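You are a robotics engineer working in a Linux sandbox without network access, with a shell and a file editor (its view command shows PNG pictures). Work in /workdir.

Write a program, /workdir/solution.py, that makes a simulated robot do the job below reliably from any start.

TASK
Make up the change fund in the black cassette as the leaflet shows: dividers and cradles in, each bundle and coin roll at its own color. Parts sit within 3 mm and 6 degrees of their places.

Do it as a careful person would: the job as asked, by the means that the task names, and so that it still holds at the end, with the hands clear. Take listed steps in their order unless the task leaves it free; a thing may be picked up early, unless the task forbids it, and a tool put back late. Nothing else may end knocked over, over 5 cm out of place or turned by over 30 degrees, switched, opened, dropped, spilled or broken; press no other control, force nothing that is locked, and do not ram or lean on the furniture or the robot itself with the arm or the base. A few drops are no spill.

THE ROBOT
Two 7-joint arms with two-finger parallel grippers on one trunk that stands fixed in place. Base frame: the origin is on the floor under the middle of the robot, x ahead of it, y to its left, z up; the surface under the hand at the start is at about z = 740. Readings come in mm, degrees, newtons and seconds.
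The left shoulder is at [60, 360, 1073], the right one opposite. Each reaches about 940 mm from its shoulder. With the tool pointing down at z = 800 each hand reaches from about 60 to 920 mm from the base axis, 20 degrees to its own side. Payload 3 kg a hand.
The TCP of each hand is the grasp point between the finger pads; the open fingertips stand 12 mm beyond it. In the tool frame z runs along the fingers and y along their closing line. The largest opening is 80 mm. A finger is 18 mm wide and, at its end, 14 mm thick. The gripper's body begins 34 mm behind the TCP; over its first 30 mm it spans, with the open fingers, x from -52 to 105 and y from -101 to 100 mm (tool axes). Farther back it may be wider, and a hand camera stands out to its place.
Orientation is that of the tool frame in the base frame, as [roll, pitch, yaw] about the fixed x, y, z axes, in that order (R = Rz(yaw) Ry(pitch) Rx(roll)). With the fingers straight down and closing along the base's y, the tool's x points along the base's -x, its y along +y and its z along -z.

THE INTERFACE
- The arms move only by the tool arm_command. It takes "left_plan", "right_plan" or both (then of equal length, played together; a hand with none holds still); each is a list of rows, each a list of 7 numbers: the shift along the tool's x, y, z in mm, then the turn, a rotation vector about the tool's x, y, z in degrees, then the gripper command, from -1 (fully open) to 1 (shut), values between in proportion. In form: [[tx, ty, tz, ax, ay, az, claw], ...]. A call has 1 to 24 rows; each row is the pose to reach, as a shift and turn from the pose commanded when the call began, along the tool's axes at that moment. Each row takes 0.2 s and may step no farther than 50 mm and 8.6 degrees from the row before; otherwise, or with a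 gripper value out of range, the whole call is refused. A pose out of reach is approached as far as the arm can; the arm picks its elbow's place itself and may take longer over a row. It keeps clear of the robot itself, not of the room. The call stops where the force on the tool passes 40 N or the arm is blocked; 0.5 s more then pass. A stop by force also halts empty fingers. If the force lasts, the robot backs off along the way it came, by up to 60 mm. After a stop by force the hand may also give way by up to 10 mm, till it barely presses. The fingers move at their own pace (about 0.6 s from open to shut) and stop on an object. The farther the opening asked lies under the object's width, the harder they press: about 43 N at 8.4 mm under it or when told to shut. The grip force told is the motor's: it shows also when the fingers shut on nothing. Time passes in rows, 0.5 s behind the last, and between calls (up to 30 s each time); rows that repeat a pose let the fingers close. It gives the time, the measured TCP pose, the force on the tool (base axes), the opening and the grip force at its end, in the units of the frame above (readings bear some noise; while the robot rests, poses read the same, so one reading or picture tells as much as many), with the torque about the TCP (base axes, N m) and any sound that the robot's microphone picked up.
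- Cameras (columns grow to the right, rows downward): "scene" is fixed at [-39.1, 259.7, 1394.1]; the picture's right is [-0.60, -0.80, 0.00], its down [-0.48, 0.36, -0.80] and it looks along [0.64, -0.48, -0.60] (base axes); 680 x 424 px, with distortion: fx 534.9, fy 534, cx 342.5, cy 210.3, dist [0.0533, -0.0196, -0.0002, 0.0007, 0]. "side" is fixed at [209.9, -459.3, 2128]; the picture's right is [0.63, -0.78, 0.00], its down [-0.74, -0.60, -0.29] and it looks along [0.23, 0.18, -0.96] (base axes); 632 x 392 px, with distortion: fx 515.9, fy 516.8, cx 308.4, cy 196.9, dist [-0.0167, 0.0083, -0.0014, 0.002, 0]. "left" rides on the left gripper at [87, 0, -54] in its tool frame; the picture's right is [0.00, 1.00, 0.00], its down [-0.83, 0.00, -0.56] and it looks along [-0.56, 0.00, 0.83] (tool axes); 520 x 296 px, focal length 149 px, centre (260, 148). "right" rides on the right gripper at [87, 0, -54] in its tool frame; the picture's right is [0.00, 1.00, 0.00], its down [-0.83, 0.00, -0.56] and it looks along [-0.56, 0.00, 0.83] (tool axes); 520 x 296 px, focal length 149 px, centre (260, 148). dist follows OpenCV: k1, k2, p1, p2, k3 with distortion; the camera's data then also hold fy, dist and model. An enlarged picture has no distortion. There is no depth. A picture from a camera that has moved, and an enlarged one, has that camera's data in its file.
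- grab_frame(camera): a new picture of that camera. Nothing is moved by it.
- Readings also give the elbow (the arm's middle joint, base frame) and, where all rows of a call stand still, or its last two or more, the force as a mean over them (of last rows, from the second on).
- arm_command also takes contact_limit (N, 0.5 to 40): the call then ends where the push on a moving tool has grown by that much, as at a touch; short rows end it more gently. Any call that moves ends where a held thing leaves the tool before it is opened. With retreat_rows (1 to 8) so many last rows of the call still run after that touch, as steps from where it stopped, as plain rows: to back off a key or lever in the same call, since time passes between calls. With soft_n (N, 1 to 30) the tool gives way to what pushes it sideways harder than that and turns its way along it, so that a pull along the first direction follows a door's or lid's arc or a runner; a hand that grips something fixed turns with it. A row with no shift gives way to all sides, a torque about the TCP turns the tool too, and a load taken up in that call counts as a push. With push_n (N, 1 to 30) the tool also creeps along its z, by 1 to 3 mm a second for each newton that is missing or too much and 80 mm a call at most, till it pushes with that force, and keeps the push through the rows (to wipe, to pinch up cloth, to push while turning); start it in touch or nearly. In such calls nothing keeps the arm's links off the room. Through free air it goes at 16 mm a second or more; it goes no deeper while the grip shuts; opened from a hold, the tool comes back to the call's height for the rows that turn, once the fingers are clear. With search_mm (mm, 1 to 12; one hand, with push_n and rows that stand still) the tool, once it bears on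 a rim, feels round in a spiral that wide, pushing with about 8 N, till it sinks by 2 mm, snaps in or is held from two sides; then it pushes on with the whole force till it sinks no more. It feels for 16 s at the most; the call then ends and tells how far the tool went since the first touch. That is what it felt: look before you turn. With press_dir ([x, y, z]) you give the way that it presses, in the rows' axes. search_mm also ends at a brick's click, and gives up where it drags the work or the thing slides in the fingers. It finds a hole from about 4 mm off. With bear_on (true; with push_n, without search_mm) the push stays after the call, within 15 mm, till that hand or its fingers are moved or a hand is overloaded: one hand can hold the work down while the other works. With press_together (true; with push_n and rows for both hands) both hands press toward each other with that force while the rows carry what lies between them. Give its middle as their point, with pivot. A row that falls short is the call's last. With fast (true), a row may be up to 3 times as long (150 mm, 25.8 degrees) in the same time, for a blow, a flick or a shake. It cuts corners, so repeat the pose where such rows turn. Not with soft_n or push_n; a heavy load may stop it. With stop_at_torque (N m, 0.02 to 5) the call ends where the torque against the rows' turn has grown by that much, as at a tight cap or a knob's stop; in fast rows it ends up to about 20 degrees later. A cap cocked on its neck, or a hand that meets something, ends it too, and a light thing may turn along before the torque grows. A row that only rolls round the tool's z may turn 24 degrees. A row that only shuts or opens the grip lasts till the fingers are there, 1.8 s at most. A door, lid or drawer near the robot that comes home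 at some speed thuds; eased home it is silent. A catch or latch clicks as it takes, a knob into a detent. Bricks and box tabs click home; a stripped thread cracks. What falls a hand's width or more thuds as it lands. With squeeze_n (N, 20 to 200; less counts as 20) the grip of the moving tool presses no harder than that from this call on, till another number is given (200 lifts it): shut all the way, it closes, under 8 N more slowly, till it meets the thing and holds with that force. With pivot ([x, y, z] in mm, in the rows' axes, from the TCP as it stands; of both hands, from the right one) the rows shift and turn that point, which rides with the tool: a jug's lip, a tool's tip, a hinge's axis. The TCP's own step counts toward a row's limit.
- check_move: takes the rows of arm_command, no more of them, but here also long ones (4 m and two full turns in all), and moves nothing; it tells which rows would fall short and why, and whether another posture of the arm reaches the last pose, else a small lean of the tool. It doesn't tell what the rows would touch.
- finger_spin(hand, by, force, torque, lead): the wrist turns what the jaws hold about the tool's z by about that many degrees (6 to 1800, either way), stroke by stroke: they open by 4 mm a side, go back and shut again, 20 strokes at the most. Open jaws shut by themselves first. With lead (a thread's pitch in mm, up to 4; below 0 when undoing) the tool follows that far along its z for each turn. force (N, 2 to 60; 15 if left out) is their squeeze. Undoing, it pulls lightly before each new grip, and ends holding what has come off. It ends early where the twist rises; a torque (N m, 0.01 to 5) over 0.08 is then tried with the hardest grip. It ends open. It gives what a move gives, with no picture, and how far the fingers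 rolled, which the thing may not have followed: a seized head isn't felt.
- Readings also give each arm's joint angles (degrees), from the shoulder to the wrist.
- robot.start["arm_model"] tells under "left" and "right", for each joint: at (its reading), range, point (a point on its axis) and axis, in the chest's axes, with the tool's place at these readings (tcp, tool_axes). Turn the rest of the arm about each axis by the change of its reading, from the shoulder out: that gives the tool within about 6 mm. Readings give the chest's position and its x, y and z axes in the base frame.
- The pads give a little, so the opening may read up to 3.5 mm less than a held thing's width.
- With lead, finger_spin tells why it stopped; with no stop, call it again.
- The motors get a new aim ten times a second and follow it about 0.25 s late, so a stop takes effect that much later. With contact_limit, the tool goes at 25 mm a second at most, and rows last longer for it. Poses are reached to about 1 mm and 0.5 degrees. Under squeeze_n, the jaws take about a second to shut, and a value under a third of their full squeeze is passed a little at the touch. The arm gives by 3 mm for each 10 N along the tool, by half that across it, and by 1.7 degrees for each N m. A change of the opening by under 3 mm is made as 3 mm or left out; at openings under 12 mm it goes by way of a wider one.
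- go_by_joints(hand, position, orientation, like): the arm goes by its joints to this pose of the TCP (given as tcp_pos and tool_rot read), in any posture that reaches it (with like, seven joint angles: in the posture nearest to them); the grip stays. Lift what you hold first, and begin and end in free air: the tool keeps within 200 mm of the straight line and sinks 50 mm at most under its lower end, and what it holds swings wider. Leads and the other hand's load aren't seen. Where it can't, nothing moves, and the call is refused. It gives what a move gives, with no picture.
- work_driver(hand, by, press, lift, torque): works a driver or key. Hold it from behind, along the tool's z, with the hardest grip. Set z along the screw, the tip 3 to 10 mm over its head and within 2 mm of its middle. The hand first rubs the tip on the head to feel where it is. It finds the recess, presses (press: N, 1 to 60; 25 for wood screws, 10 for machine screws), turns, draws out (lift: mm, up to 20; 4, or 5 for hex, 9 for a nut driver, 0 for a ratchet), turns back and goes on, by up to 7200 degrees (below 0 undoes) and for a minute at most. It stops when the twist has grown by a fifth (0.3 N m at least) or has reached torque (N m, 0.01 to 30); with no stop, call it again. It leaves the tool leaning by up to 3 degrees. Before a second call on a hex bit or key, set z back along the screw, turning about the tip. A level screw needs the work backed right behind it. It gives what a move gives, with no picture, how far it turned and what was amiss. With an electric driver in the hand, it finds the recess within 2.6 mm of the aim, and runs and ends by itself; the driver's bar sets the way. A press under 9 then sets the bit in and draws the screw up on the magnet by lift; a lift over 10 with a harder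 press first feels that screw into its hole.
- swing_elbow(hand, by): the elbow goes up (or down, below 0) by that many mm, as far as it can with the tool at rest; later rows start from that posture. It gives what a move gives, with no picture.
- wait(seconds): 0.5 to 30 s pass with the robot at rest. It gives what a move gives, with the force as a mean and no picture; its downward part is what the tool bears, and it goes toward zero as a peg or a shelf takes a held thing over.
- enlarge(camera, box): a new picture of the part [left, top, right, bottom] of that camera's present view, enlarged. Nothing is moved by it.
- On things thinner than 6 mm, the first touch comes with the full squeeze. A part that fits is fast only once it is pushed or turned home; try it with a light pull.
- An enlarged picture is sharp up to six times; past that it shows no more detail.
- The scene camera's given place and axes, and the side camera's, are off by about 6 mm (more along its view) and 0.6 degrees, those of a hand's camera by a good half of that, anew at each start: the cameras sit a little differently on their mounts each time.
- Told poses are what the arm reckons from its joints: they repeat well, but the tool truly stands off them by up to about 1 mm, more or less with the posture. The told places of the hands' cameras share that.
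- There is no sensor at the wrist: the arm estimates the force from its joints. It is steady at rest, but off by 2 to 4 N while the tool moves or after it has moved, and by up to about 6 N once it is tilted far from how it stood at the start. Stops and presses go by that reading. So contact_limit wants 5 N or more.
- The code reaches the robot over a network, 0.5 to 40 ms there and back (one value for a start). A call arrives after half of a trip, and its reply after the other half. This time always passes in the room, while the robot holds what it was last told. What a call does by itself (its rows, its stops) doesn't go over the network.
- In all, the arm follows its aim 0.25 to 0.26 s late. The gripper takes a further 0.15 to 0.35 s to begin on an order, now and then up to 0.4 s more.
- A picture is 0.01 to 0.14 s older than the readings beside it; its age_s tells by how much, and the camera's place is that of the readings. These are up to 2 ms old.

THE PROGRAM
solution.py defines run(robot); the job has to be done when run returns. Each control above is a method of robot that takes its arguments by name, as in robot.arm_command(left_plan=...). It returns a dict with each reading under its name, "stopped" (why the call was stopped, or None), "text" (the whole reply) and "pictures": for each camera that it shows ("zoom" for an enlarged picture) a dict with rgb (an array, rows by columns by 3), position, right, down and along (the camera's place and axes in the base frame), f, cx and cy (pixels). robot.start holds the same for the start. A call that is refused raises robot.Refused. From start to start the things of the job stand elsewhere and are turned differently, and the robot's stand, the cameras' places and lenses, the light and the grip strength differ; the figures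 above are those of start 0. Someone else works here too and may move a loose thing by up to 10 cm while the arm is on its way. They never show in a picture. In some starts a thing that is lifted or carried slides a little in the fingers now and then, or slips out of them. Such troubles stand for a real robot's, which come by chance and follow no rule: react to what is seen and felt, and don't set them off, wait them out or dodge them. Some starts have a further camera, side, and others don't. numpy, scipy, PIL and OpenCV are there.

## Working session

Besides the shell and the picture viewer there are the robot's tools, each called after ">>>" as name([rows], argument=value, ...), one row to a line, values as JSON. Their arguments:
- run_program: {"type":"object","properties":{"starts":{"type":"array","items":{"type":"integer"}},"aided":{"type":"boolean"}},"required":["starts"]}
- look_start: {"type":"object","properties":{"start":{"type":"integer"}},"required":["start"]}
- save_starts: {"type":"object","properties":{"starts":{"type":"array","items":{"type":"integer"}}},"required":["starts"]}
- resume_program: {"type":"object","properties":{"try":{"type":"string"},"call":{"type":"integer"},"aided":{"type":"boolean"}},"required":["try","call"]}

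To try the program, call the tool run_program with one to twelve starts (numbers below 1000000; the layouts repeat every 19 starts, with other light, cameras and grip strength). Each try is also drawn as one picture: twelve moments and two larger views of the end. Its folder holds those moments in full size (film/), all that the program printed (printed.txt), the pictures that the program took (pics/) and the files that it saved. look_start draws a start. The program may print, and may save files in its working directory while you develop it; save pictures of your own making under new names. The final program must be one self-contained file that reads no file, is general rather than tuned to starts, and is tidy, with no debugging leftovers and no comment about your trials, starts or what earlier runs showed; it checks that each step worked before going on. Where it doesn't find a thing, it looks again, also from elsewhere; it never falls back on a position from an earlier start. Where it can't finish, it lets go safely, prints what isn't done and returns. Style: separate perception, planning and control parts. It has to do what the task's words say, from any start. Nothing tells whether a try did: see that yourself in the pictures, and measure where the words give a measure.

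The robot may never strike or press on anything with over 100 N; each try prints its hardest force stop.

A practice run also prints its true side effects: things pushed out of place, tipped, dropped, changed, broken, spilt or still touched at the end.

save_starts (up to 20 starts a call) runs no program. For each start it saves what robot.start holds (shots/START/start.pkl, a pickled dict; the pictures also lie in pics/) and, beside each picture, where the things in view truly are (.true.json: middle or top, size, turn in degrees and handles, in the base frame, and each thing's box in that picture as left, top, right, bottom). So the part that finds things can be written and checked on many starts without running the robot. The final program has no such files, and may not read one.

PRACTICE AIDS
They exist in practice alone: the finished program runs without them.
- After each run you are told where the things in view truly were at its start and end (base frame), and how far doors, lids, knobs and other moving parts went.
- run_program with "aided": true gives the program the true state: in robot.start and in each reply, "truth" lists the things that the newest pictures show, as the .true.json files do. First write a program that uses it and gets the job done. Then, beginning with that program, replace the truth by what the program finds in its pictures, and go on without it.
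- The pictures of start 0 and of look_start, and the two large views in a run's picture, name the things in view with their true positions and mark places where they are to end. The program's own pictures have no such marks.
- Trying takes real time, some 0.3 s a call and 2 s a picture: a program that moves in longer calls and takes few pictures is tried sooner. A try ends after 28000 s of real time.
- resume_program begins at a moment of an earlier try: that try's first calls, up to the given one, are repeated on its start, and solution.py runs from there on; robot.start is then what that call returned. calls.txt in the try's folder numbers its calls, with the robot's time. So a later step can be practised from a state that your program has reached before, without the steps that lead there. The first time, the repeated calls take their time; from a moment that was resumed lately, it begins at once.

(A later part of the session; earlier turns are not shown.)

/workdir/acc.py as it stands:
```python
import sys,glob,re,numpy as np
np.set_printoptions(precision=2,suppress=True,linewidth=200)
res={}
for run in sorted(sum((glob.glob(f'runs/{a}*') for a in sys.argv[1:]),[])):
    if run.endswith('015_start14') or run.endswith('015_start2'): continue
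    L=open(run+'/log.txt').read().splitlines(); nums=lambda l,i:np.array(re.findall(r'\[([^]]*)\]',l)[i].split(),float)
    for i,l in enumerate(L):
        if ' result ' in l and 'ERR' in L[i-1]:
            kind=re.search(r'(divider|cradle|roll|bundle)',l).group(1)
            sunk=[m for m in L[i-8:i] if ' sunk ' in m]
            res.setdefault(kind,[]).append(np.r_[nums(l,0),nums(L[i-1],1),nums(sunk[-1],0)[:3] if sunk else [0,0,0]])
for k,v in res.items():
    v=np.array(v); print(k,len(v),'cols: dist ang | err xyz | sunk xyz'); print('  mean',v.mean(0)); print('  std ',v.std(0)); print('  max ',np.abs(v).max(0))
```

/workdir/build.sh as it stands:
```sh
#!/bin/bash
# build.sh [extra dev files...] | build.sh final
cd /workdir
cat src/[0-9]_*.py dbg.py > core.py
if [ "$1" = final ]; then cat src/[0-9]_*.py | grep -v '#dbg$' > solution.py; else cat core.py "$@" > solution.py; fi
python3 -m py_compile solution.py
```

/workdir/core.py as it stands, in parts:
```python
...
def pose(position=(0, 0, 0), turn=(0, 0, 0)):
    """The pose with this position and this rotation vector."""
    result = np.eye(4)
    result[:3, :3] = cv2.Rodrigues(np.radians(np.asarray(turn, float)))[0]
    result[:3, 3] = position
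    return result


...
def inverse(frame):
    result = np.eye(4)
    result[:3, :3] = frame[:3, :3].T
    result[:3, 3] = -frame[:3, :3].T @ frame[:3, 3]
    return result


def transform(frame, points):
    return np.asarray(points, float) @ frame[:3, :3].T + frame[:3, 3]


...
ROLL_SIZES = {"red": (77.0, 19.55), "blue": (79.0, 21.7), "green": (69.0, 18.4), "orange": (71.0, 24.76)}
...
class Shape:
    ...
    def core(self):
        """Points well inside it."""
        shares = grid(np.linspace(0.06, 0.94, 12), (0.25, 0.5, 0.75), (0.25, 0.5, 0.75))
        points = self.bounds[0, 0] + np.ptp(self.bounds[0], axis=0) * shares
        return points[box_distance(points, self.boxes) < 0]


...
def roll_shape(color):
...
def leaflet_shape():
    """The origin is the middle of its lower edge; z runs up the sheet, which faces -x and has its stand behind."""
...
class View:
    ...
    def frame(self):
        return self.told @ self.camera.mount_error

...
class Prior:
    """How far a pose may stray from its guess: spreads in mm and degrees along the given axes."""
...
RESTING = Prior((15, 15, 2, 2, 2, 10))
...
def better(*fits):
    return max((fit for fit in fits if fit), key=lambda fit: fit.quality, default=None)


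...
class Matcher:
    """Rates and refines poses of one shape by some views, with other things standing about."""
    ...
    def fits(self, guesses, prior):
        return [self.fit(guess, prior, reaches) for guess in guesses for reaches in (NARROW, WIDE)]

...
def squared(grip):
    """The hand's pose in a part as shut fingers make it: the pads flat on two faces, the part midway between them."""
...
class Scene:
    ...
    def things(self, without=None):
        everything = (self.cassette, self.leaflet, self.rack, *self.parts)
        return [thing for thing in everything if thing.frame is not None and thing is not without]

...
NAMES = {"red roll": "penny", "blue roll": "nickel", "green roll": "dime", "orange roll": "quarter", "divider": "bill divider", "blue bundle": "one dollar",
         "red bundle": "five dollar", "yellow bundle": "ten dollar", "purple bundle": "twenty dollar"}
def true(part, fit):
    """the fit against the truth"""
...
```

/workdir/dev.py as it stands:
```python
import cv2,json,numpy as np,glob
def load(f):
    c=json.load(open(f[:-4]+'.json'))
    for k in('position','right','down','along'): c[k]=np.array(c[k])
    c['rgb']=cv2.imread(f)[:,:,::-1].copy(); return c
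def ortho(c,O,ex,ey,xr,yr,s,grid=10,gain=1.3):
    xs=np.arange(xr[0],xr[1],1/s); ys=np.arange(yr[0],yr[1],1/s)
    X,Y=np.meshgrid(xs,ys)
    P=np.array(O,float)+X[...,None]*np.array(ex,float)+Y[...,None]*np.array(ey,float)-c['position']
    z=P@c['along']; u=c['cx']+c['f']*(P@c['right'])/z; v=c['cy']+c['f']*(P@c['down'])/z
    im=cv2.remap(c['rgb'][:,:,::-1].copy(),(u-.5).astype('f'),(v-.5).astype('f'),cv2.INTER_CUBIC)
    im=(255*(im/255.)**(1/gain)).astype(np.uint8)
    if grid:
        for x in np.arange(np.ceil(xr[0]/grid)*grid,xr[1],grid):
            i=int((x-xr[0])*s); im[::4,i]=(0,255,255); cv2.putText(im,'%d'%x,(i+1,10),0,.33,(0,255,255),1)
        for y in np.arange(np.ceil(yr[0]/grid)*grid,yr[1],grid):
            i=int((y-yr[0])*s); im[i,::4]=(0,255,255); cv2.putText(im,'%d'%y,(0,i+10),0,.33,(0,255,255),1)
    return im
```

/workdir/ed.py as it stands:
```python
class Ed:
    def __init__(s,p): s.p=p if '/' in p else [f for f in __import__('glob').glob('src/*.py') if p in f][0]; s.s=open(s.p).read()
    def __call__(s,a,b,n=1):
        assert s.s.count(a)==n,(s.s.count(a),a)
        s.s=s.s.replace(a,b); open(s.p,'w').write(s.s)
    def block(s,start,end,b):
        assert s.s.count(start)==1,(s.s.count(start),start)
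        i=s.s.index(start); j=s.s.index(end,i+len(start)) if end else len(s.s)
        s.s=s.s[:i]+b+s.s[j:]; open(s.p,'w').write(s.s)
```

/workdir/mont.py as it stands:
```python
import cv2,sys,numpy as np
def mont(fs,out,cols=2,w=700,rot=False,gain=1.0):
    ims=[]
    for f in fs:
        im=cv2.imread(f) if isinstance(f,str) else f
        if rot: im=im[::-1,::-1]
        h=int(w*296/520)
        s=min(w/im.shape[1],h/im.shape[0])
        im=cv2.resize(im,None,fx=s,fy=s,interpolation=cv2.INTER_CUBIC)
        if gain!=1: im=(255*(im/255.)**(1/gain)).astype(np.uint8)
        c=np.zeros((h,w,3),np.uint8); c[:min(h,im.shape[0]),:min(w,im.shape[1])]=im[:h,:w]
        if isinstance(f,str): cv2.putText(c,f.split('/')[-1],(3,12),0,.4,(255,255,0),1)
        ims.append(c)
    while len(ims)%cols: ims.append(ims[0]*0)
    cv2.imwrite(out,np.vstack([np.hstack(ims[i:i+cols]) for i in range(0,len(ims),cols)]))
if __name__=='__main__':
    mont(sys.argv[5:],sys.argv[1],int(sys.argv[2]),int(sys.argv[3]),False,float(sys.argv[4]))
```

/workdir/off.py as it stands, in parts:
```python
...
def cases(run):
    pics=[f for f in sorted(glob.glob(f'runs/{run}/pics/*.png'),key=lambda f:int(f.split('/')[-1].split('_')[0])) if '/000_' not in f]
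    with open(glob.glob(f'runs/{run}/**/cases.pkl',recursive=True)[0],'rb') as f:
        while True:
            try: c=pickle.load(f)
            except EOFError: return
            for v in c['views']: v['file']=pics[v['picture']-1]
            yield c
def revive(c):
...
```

```bash
cd /workdir; python3 odd.py 016 | cut -c1-150; python3 acc.py 016; ls shots/0 shots/0/pics; python3 -c "
import json,glob
d=json.load(open(glob.glob('shots/0/**/*scene*.true.json',recursive=True)[0]))
d=d if isinstance(d,list) else d.get('things',d)
for t in d[:2]+d[7:9]+d[-3:]: print(t)"
```

```text
##### runs/016_start1
   29.3 leaflet None
   53.5 leaflet None
   55.6 survey orange cradle q=0.86 c=0.80 [986.1 -128.5 753.3 0.7 -0.3 16. ] ERR [522.1 102.5 0.3] yaw 67 tilt 0
   55.6 survey blue cradle q=0.87 c=0.79 [900.1 -153.7 752.9 0.3 0. 15.9] ERR [274.1 71.3 -0.1] yaw -88 tilt 0
   55.6 survey blue roll q=0.67 c=0.96 [735.4 -411.5 755.8 0. -0. -2.8] ERR [-10.6 3.5 -0.2] yaw -86 tilt 90
144.2 == orange cradle
   164.9 track blue cradle q=0.09 c=0.21 [-0.4 -0.3 0.2 3.5 0. 0.4] ERR [273.7 71. 0.1] yaw -88 tilt 0
   164.9 way up [-22, -86, -65, -97, -48, -58, -66]
   164.9 way up [-22, -86, -65, -97, -48, -58, -66]
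   164.9 explored orange cradle q=0.40 c=0.75 [882.6 -167.8 827.8 -75.4 41.8 21.9] ERR [418.6 63.2 74.8] yaw 73 tilt 0
   164.9 way up [-25, -183, -132, -52, -55, -54, -57]
   164.9 way up [-25, -183, -132, -52, -55, -54, -57]
   164.9 explored blue cradle q=0.33 c=0.59 [850.5 -170.7 788.7 66.3 -65.4 -152.3] ERR [224.5 54.3 35.7] yaw -76 tilt 0
   196.1 track orange cradle q=0.10 c=0.26 [0.2 0.2 0.5 1.7 -0.2 1. ] ERR [524.8 102.5 0.5] yaw 68 tilt 0
   231.3 way up [739, 363, 359, 355, 359, 355, 357]
   231.3 examined orange cradle [465. -231. 752.3 -0.1 -0.2 39.5] ERR [1. -0. -0.7] yaw -90 tilt 0
282.1 == blue cradle
   294.4 way up [14, -39, -32, -51, -47, -22, -16]
   294.4 way up [14, -39, -32, -51, -47, -22, -16]
   294.4 explored blue cradle q=0.45 c=0.73 [856.2 16.9 795.2 77.1 46.2 78.7] ERR [230.2 241.9 42.2] yaw -25 tilt 0
   316.6 track blue cradle q=0.07 c=0.13 [0.2 0.3 -1.1 -0.7 -0. -0.1] ERR [278.2 72.8 -0.5] yaw -88 tilt 0
   341.4 way up [694, 110, 298, 296, 294, 287, 294]
   341.4 examined blue cradle [627.1 -225.1 752.1 0.3 -0.1 14.3] ERR [1.1 -0.1 -0.9] yaw -90 tilt 0
417.4 == green roll
   435.4 astray [-0.02 0.33 -3.99 0.15 0.14 -0.29] F [-3.6 -1.3 7.2]
   440.9 result green roll [2.5 1.08]
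##### runs/016_start11
   26.4 leaflet None
   50.3 leaflet None
   52.4 survey orange cradle q=0.87 c=0.75 [1003.6 -368.9 752.9 0.2 -0.3 4.9] ERR [621.6 -8.9 -0.1] yaw 76 tilt 0
61.1 == divider
   82.2 astray [-0.71 -0.26 -4.14 -0.03 -0.03 0.02] F [-0.2 1. 8.8]
142.4 == orange cradle
   162.9 way up [60, -103, -126, -88, -31, -20, -47]
   162.9 way up [60, -103, -126, -88, -31, -20, -47]
   162.9 explored orange cradle q=0.48 c=0.72 [938. -376.1 822.4 100.2 47. -173.9] ERR [556. -16.1 69.4] yaw 77 tilt 0
   185.8 track orange cradle q=0.09 c=0.14 [0.1 0.1 0.4 0.2 0. 0.2] ERR [620.8 -9.2 0.4] yaw 76 tilt 0
   221.9 way up [820, 390, 391, 391, 391, 391, 390]
   221.9 examined orange cradle [382. -360.1 751.7 -0.1 0.1 18.9] ERR [-0. -0.1 -1.3] yaw 90 tilt 0
246.1 == green cradle
   263.8 in hand 0.95 [-0.3 -0. 1.1 0. -3.9 -0. ] ERR [0.4 -0.5 -1.6] yaw -90 tilt 4
341.8 == green roll
   355.3 in hand 0.82 [6.1 -0.2 0.3 0. -0.5 -0.1] ERR [-6.9 -0.4 -0.4] yaw -90 tilt 91
   358.1 sunk [0.45 -0.03 10.05 0.07 -0.24 -0.1 ]
   362.0 in hand 0.88 [-6.6 -0. -0.3 0. -3.5 -0.4] ERR [0.6 0. -1.1] yaw -89 tilt 93
##### runs/016_start13
   28.3 leaflet None
   52.8 leaflet None
   54.9 survey red cradle q=0.47 c=0.44 [789.7 -338.6 753.3 0.7 0.3 -4.1] ERR [363.7 -17.6 0.3] yaw -30 tilt 0
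   60.3 survey red cradle q=0.68 c=1.00 [920.8 -126. 753. 0.1 -0.1 27.8] ERR [494.8 195. 0. ] yaw 2 tilt 0
   67.6 survey divider q=0.58 c=1.00 [603.7 198.2 767. 0. -0. -10.8] ERR [0.7 0.2 0. ] yaw 0 tilt 0
   67.6 survey divider q=0.95 c=0.83 [666.3 76.7 767. -0.1 -0.1 -0.3] ERR [0.3 2.7 5. ] yaw -0 tilt 0
67.6 == divider
   88.9 astray [-0.35 0.03 -4.04 -0.06 -0.1 -0.14] F [0. 0.5 7. ]
120.2 == divider
   123.8 track divider q=0.85 c=1.00 [-0.2 -2.4 -1.1 0.2 -0. 0.1] ERR [0.1 0.3 3.8] yaw -0 tilt 0
   128.3 SETBACK the fingers missed it
   141.9 way up [577, 895, 901, 893, 897, 460, 894]
   141.9 explored divider q=0.84 c=0.93 [666.3 74.2 762.6 0.3 0.1 179.7] ERR [0.3 0.2 0.6] yaw -0 tilt 0
   165.4 way up [1317, 842, 842, 842, 842, 844, 842]
   165.4 examined divider [666.3 74.2 761.8 -0. 0. 179.7] ERR [0.3 0.2 -0.2] yaw -0 tilt 0
   165.4 push [769.29 73.62 778.91] [653.29 74.24 778.91]
   208.3 way up [611, 889, 891, 887, 891, 881, 891]
   208.3 explored divider q=0.84 c=0.92 [556.2 75.9 762.2 0.1 0. 179.5] ERR [0.2 -0.1 0.2] yaw 0 tilt 0
   231.9 way up [1251, 804, 804, 804, 804, 807, 804]
   231.9 examined divider [556.3 75.9 762. -0. -0.1 179.4] ERR [0.3 -0.1 -0. ] yaw 0 tilt 0
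332.6 == red cradle
   332.6 pick right [-35. 0. 13.82] [0.47 0. -0.88] cost 3.8 opening 56.0
   339.9 track red cradle q=0.34 c=0.50 [4.3 2.5 -1.8 1.6 -0.6 -0.9] ERR [499. 197.6 -1.7] yaw 1 tilt 0
   339.9 SETBACK it is not where it was seen
   353.9 way up [68, 46, 22, 102, 91, 98, 94]
   353.9 way up [68, 46, 22, 102, 91, 98, 94]
   353.9 explored red cradle q=0.32 c=0.37 [892.4 -145.1 795.5 110.3 55.9 28.5] ERR [466.4 175.9 42.5] yaw 3 tilt 0
   384.8 way up [775, 226, 364, 364, 366, 364, 364]
   384.8 examined red cradle [425.8 -321.1 753.2 0.1 0.2 -64.1] ERR [-0.2 -0.1 0.2] yaw 90 tilt 0
435.6 == green roll
   458.7 result green roll [2.4 0.71]
##### runs/016_start14
   27.3 leaflet None
   52.3 leaflet None
   54.4 survey orange roll q=0.89 c=1.00 [806.4 -366.7 757.3 -0. -0. -5.6] ERR [-4.6 1.3 0.3] yaw 89 tilt 90
64.4 == divider
   83.7 sunk [-0.1 -0.09 28.07 0.18 -0.33 0.06]
   87.8 in hand 0.92 [0.4 -0.7 -1.3 -0.1 -4. -0.3] ERR [0.3 -0.4 1.4] yaw 0 tilt 4
   93.5 astray [-0.58 -0.21 -4.32 0.14 0.12 -0.02] F [1.2 -1.4 6.7]
124.2 == divider
   143.8 astray [-0.27 -0.44 -4. -0.02 0.22 -0.09] F [-1.8 0.6 5.2]
279.3 == green roll
   296.2 sunk [-0.76 0.43 5.66 -0.01 -0.56 -0.14]
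##### runs/016_start18
   27.1 leaflet None
   51.3 leaflet None
62.9 == divider
   78.5 in hand 0.95 [3.5 0.5 -1.1 0.2 -0.8 0.1] ERR [-3.5 1. 1.5] yaw -0 tilt 1
   81.2 sunk [-0.4 -1.05 34.88 0.1 -0.42 -0.12]
   85.1 in hand 0.99 [-3.2 0.3 0.7 0.1 -0.2 -0.1] ERR [-0.4 0.5 1. ] yaw 0 tilt 0
96.0 == divider
   115.6 astray [-0.04 -0.07 -4.07 -0.04 0.06 -0.15] F [-1.4 0.4 7.7]
120.9 == divider
   141.5 astray [-0.6 0.18 -3.99 0.08 -0.01 0.09] F [-0.7 0. 7.2]
##### runs/016_start2
   27.7 leaflet None
116.0 == divider
   137.1 astray [-0.71 0.14 -3.96 -0.03 -0.07 -0.08] F [-4.6 2.7 9.4]
divider 18 cols: dist ang | err xyz | sunk xyz
  mean [ 1.04  0.65  0.23 -0.16  0.38  0.45 -0.14  0.94]
  std  [0.43 0.4  0.45 0.41 0.45 0.31 0.19 0.25]
  max  [2.11 1.66 0.9  1.1  1.7  0.98 0.42 1.49]
cradle 24 cols: dist ang | err xyz | sunk xyz
  mean [ 0.5   0.19 -0.02 -0.29 -0.34  0.43  0.1   0.03]
  std  [0.19 0.06 0.39 0.8  0.61 0.29 0.25 0.19]
  max  [0.82 0.29 0.9  1.7  1.5  1.08 0.65 0.45]
roll 24 cols: dist ang | err xyz | sunk xyz
  mean [ 1.32  0.9  -0.7  -0.08  1.2   0.2   0.07  0.33]
  std  [0.41 0.12 0.44 0.88 0.67 0.37 0.26 0.37]
  max  [2.5  1.08 1.5  1.6  2.5  1.35 0.6  0.99]
bundle 24 cols: dist ang | err xyz | sunk xyz
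  mean [ 0.65  0.24  0.38 -0.21 -0.4   0.64 -0.2   0.25]
  std  [0.31 0.09 0.43 0.41 0.24 0.34 0.24 0.27]
  max  [1.26 0.5  1.3  0.8  0.9  1.28 0.79 0.65]
shots/0:
pics
start.pkl

shots/0/pics:
000_left.json
000_left.png
000_left.true.json
000_right.json
000_right.png
000_right.true.json
000_scene.json
000_scene.png
000_scene.true.json
000_side.json
000_side.png
000_side.true.json
{'name': 'bill divider', 'centre': [545.0, -38.0, 767.0], 'size': [176.0, 12.0, 44.0], 'yaw': -1.0, 'tilt': 0, 'foot_top_z': [745.0, 789.0], 'box': [246, 247, 304, 326]}
{'name': 'bill divider', 'centre': [546.0, 0.0, 767.0], 'size': [176.0, 12.0, 44.0], 'yaw': -1.0, 'tilt': 0, 'foot_top_z': [745.0, 789.0], 'box': [227, 256, 284, 336]}
{'name': 'red coin cradle', 'centre': [618.0, -580.0, 753.0], 'size': [40.0, 90.0, 26.0], 'yaw': -143.0, 'tilt': 0, 'foot_top_z': [740.0, 766.0], 'box': [455, 153, 479, 184]}
{'name': 'penny roll', 'centre': [721.0, -491.0, 755.0], 'size': [20.0, 20.0, 77.0], 'yaw': -86.0, 'tilt': 90, 'foot_top_z': [744.0, 766.0], 'box': [392, 151, 421, 171]}
{'name': 'orange coin cradle', 'centre': [398.0, -407.0, 753.0], 'size': [40.0, 90.0, 26.0], 'yaw': -88.0, 'tilt': 0, 'foot_top_z': [740.0, 766.0], 'box': [465, 228, 521, 272]}
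{'name': 'quarter roll', 'centre': [724.0, -542.0, 757.0], 'size': [25.0, 25.0, 71.0], 'yaw': -86.0, 'tilt': 90, 'foot_top_z': [743.0, 772.0], 'box': [407, 142, 436, 163]}
{'name': 'bill rack', 'centre': [547.0, 76.0, 750.0], 'size': [120.0, 268.0, 20.0], 'yaw': -1.0, 'tilt': 0, 'foot_top_z': [740.0, 760.0], 'box': [110, 262, 304, 397]}
```

View /workdir/runs/016_start13/film.png

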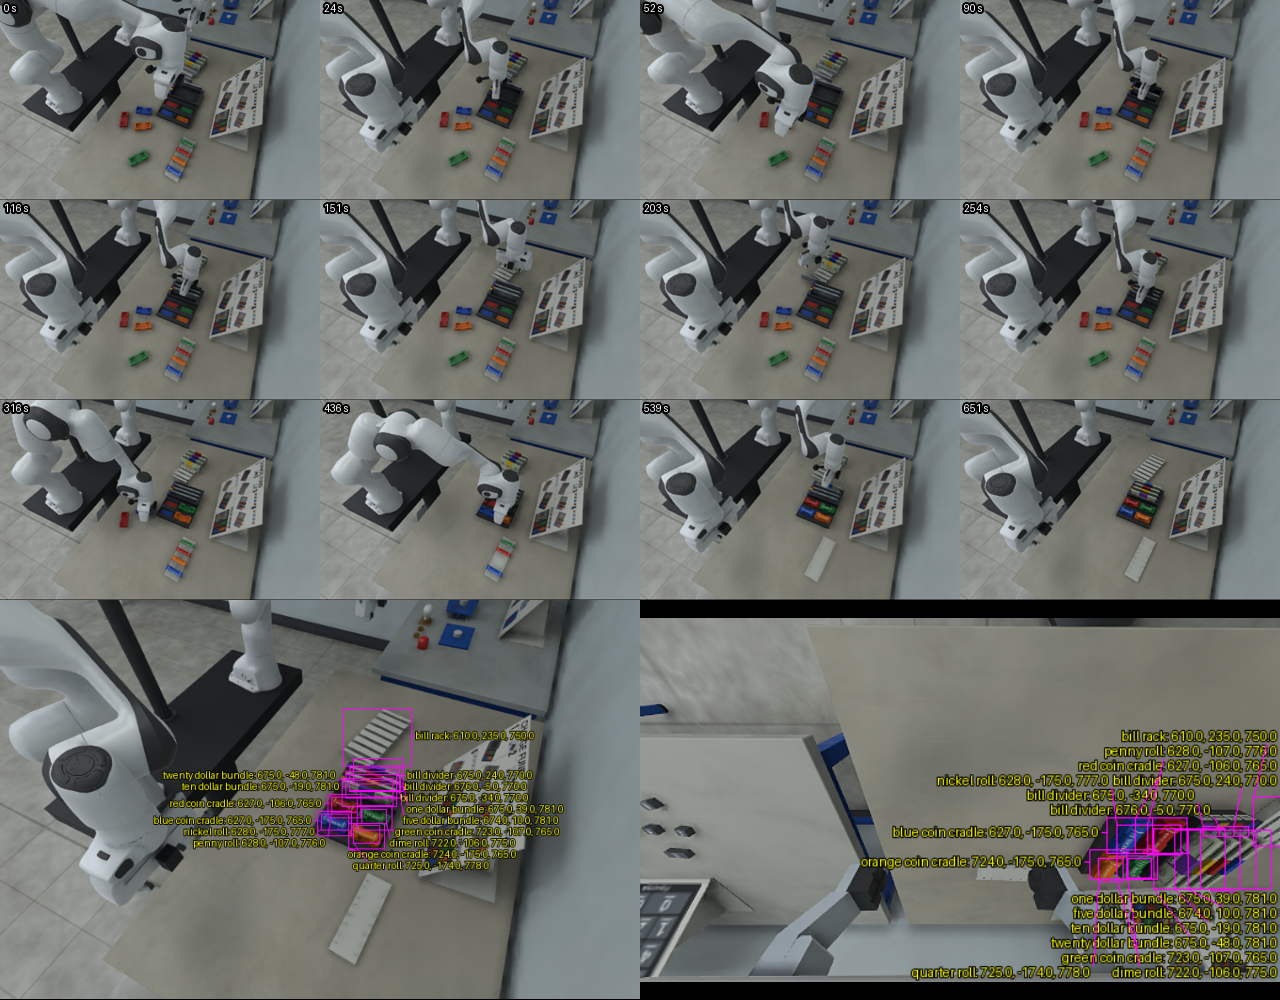

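```bash
cd /workdir; cat > t3.py <<'E'
from off import *
s=leaflet_shape(); fr=pose((800,0,740),Y*33)
print('lowest core point',transform(fr,s.core)[:,2].min())
E
python3 t3.py; python3 - <<'E'
from ed import Ed
r=Ed('2_models'); r('(0.25, 0.5, 0.75), (0.25, 0.5, 0.75))','(0.3, 0.5, 0.7), (0.3, 0.5, 0.7))')
E
./build.sh; python3 t3.py; grep -h leaflet runs/015_*/log.txt | cut -c1-100; ls start0 start0/pics; cat start0/pics/000_scene.json | head -c 1500
```

```text
lowest core point 723.0832581495104
lowest core point 736.0826519526644
  29.6 leaflet q=0.91 s=0.91 c=0.92 e=128 [823.1   2.5 742.5  -0.2  32.2   4.5]
  29.8 leaflet q=1.00 s=1.00 c=0.85 e=130 [ 899.2 -104.7  741.6    0.6   31.3    5.6]
  37.8 leaflet q=0.95 s=0.95 c=1.00 e=143 [ 853.  -207.8  742.2    0.9   30.5    5.5]
  28.0 leaflet q=0.96 s=0.96 c=1.00 e=149 [ 848.9 -110.5  741.6    0.7   31.9   -1.2]
  30.3 leaflet q=0.92 s=0.92 c=0.96 e=156 [884.1  -7.5 738.4  -1.5  31.    2.1]
  32.6 leaflet q=0.92 s=0.92 c=0.97 e=166 [ 901.  -160.1  741.1   -0.4   32.6   -0.7]
  28.9 leaflet q=0.96 s=0.99 c=0.76 e=136 [900.  -76.8 740.6   0.4  30.9  -4.5]
  29.8 leaflet q=0.97 s=0.97 c=1.00 e=160 [802.4 -42.  743.1   1.5  31.7  -1.3]
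  29.0 leaflet q=0.92 s=0.93 c=0.79 e=148 [ 892.9 -166.6  740.9   -0.3   31.4    7.9]
  29.9 leaflet q=0.87 s=0.87 c=0.93 e=154 [ 876.8 -116.7  740.8   -0.8   33.1   -7.3]
  28.5 leaflet q=0.88 s=0.88 c=1.00 e=152 [ 829.1 -170.2  743.     0.8   33.7   -3.4]
  27.7 leaflet q=0.92 s=0.92 c=1.00 e=181 [ 821.4 -250.6  739.5    0.1   31.4   -3.7]
start0:
pics

start0/pics:
000_left.json
000_left.png
000_right.json
000_right.png
000_scene.json
000_scene.png
000_side.json
000_side.png
{"position": [-39.1, 259.7, 1394.1], "right": [-0.5979, -0.8015, 0.0], "down": [-0.478, 0.3566, -0.8027], "along": [0.6434, -0.48, -0.5964], "f": 534.9, "cx": 342.5, "cy": 210.3, "fy": 534.0, "dist": [0.0533, -0.0196, -0.0002, 0.0007, 0], "model": "radial", "age_s": 0.129}
```

View /workdir/start0/pics/000_left.png

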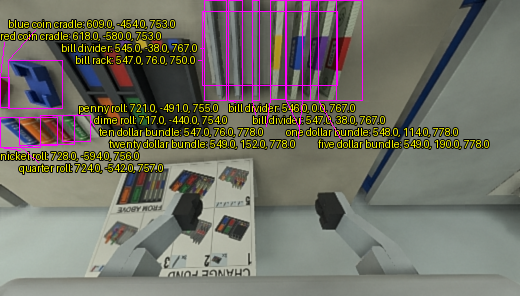

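```bash
cd /workdir; cat > t3.py <<'E'
from off import *
M={};T={}
for run in sorted(glob.glob('runs/01[456]*')):
    run=run[5:]
    if run in('015_start1','015_start2','015_start13','015_start14'): continue
    last=None
    for c in cases(run):
        if c['tag']=='cassette' and len(c['views'])==3: last=c
    if last is None: continue
    cas=last['fixed'][0]['frame']; tc=np.round((cas[:2,3]-[25,-30])/50)*50+[25,-30]
    for i,p in enumerate(last['parts']):
        if not p['seated']: continue
        k=(p['kind'],p['color'],tuple(p['place'][:3,3].round(1)))
        M.setdefault(k,[]).append((inverse(cas)@p['frame'])[:3,3]-p['place'][:3,3])
        goal=np.r_[tc,740]+p['place'][:3,3]
        key=NAMES.get((p['color']+' ' if p['color'] else '')+p['kind'], f"{p['color']} coin cradle")
        ts=[np.array(t['centre']) for t in last['truth'] if t['name'].startswith(key)]
        if ts: T.setdefault(k,[]).append(min((t-goal for t in ts),key=np.linalg.norm))
for k in M:
    m,t=np.array(M[k]),np.array(T[k]); print(k,len(m),'meas',m.mean(0).round(1),m.std(0).round(1),'| true',t.mean(0).round(1),t.min(0).round(1),t.max(0).round(1))
E
python3 t3.py
```

```text
('divider', None, (0.0, 75.0, 30.0)) 20 meas [ 0.4 -0.   0.8] [0.4 0.3 0.4] | true [0.4 0.  0. ] [0. 0. 0.] [1. 1. 0.]
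('divider', None, (0.0, 104.0, 30.0)) 20 meas [0.4 0.  1. ] [0.4 0.3 0.4] | true [0.4 0.2 0. ] [0. 0. 0.] [1. 1. 0.]
('divider', None, (0.0, 46.0, 30.0)) 20 meas [ 0.5 -0.   0.6] [0.4 0.3 0.4] | true [0.5 0.2 0. ] [-1.  0.  0.] [1. 1. 0.]
('cradle', 'orange', (48.5, -95.0, 25.0)) 20 meas [0.3 0.  0.1] [0.3 0.3 0.1] | true [0.5 0.2 0. ] [0.5 0.  0. ] [0.5 1.  0. ]
('cradle', 'green', (48.5, -27.0, 25.0)) 20 meas [ 0.3  0.2 -0.1] [0.3 0.3 0.1] | true [0.4 0.6 0. ] [-0.5  0.   0. ] [0.5 1.  0. ]
('cradle', 'blue', (-48.5, -95.0, 25.0)) 20 meas [0.2 0.  0.1] [0.3 0.3 0.1] | true [0.5 0.1 0. ] [0.5 0.  0. ] [0.5 1.  0. ]
('cradle', 'red', (-48.5, -27.0, 25.0)) 20 meas [ 0.3  0.2 -0.1] [0.3 0.3 0.2] | true [0.5 0.4 0. ] [0.5 0.  0. ] [0.5 1.  0. ]
('roll', 'orange', (48.5, -95.0, 39.0)) 20 meas [0.9 0.3 0.7] [0.7 0.5 0.3] | true [ 1.   0.6 -1. ] [-0.5 -1.  -1. ] [ 1.5  1.  -1. ]
('roll', 'green', (48.5, -27.0, 35.8)) 20 meas [0.4 0.8 0.8] [1.1 0.3 0.4] | true [ 0.9  1.2 -0.8] [-1.5  0.  -0.8] [ 1.5  2.  -0.8]
('roll', 'blue', (-48.5, -95.0, 37.4)) 20 meas [-0.1  0.3  1.1] [0.2 0.5 0.3] | true [ 1.4  0.2 -0.5] [ 0.5 -1.  -0.5] [ 1.5  1.  -0.5]
('roll', 'red', (-48.5, -27.0, 36.4)) 20 meas [0.2 0.3 0.8] [0.2 0.4 0.2] | true [ 1.5  0.6 -0.4] [ 1.5  0.  -0.4] [ 1.5  1.  -0.4]
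('bundle', 'blue', (0.0, 118.5, 41.0)) 20 meas [0.4 0.1 0.1] [0.9 0.3 0.2] | true [0.1 0.4 0. ] [-2.  -0.5  0. ] [2.  1.5 0. ]
('bundle', 'red', (0.0, 89.5, 41.0)) 20 meas [0.2 0.1 0.1] [0.7 0.5 0.2] | true [-0.1  0.4  0. ] [-1.  -0.5  0. ] [2.  1.5 0. ]
('bundle', 'yellow', (0.0, 60.5, 41.0)) 20 meas [0.3 0.1 0.1] [0.3 0.4 0.2] | true [-0.1  0.4  0. ] [-1.  -0.5  0. ] [1.  1.5 0. ]
('bundle', 'purple', (0.0, 31.5, 41.0)) 20 meas [0.3 0.2 0.2] [0.5 0.4 0.3] | true [-0.2  0.6  0. ] [-1.   0.5  0. ] [1.  1.5 0. ]
```

```bash
cd /workdir; cat > t3.py <<'E'
from off import *
import core
C=[]
for run in ('016_start1','016_start2','016_start13','016_start14','016_start18','016_start11','015_start4','015_start7','015_start9','015_start10'):
    for c in cases(run):
        if c['tag'] in('hand','track') and c['parts'][c['part']]['kind']=='roll' and len(c['views'])==1 and c['t']<520:
            V,sc,p=revive(c); t=[t for t in c['truth'] if t['name'].startswith(NAMES[str(p)])]
            if t: C.append((c,V,sc,p,np.array(t[0]['centre'])))
print(len(C))
base=dict(ROLL_SIZES)
for dl,dd in((0,0),(0,.3),(.6,0),(.6,.3),(1.2,.3),(1.2,0)):
    E={}
    for k,(l,d) in base.items(): core.ROLL_SIZES[k]=(l+dl,d+dd)
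    S={k:roll_shape(k) for k in base}
    for c,V,sc,p,t in C:
        s=S[p.shape.color]
        if c['tag']=='hand': f=better(*Matcher(V,s,fewest=(12,8)).fits([V[0].tool@inverse(squared(c['extra']))],Prior((6, 0.7, 4, 0.2, 6, 0.4), V[0].tool[:3, :3])))
        else: f=better(*Matcher(V,s,sc.things(without=p)).fits([p.frame],RESTING))
        e=f.frame[:3,3]-t
        if np.abs(e).max()<4: E.setdefault((c['tag'],p.shape.color),[]).append(np.r_[e[[0,2]],f.support])
    print(dl,dd); 
    for tag in('hand','track'): print('  ',tag,*[f"{k[:3]} {np.mean(E[tag,k],0).round(2)}" for k in base])
E
timeout 560 python3 t3.py
```

```text
127
0 0
   hand red [-0.57  0.78  0.97] blu [-0.84  0.92  0.96] gre [-0.41  0.6   0.83] ora [-0.51  0.62  0.98]
   track red [-0.59  0.71  0.96] blu [-0.3   0.64  0.91] gre [-0.43  1.08  0.94] ora [-0.66  1.12  0.93]
0 0.3
   hand red [-0.01  0.29  0.99] blu [-0.36  0.49  0.96] gre [-0.32  0.17  0.8 ] ora [-0.04  0.33  0.97]
   track red [-0.04 -0.04  0.95] blu [ 0.23 -0.07  0.92] gre [0.16 0.28 0.94] ora [-0.2   0.47  0.95]
0.6 0
   hand red [-0.18  0.6   0.96] blu [-0.46  0.75  0.97] gre [-0.62  0.5   0.82] ora [-0.14  0.46  0.98]
   track red [-0.26  0.39  0.96] blu [0.01 0.34 0.9 ] gre [-0.15  0.8   0.95] ora [-0.35  0.82  0.95]
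0.6 0.3
   hand red [0.38 0.11 0.98] blu [0.02 0.32 0.96] gre [ 0.07 -0.08  0.81] ora [0.33 0.13 0.98]
   track red [ 0.29 -0.36  0.95] blu [ 0.51 -0.36  0.91] gre [ 0.28 -0.06  0.94] ora [0.15 0.13 0.93]
1.2 0.3
   hand red [ 0.78 -0.08  0.98] blu [0.4  0.15 0.96] gre [ 0.5  -0.39  0.83] ora [0.84 0.01 0.97]
   track red [ 0.6  -0.66  0.96] blu [ 0.73 -0.51  0.91] gre [ 0.66 -0.42  0.93] ora [ 0.41 -0.12  0.94]
1.2 0
   hand red [0.21 0.41 0.97] blu [-0.08  0.58  0.96] gre [0.13 0.32 0.86] ora [0.22 0.36 0.98]
   track red [0.04 0.1  0.96] blu [0.23 0.17 0.91] gre [0.02 0.41 0.93] ora [-0.11  0.57  0.94]
```

```bash
cd /workdir; python3 - <<'E'
from ed import Ed
r=Ed('2_models')
r('half, radius, step = length / 2, diameter / 2, np.radians(15)','half, radius, step = length / 2 + WRAPPER, diameter / 2 + WRAPPER, np.radians(15)')
r('''
FINGERTIP = 12.0''','''WRAPPER = 0.15  # by which a roll looks thicker than it feels

FINGERTIP = 12.0''')
E
./build.sh; sed -n 18,28p src/2_models.py
```

```text
RACK_SLOTS, RACK_PITCH = 7, 38.0
LEAFLET_TILT = 33.0
HOLDER_FLOOR = 5.0  # of the rack and of the rolls' tray
ROLL_SIZES = {"red": (77.0, 19.55), "blue": (79.0, 21.7), "green": (69.0, 18.4), "orange": (71.0, 24.76)}
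WRAPPER = 0.15  # by which a roll looks thicker than it feels

FINGERTIP = 12.0
FINGER_PROFILE = ((12.0, 14.4), (-5.5, 14.6), (-23.0, 25.5), (-34.0, 25.5))  # tool z, thickness
HAND_BODY = np.array([box((-24, 24), (-101, 101), (-110, -34)),
                      box((-52, -24), (-20, 20), (-80, -38)),
                      box((24, 105), (-18, 18), (-95, -44))])
```

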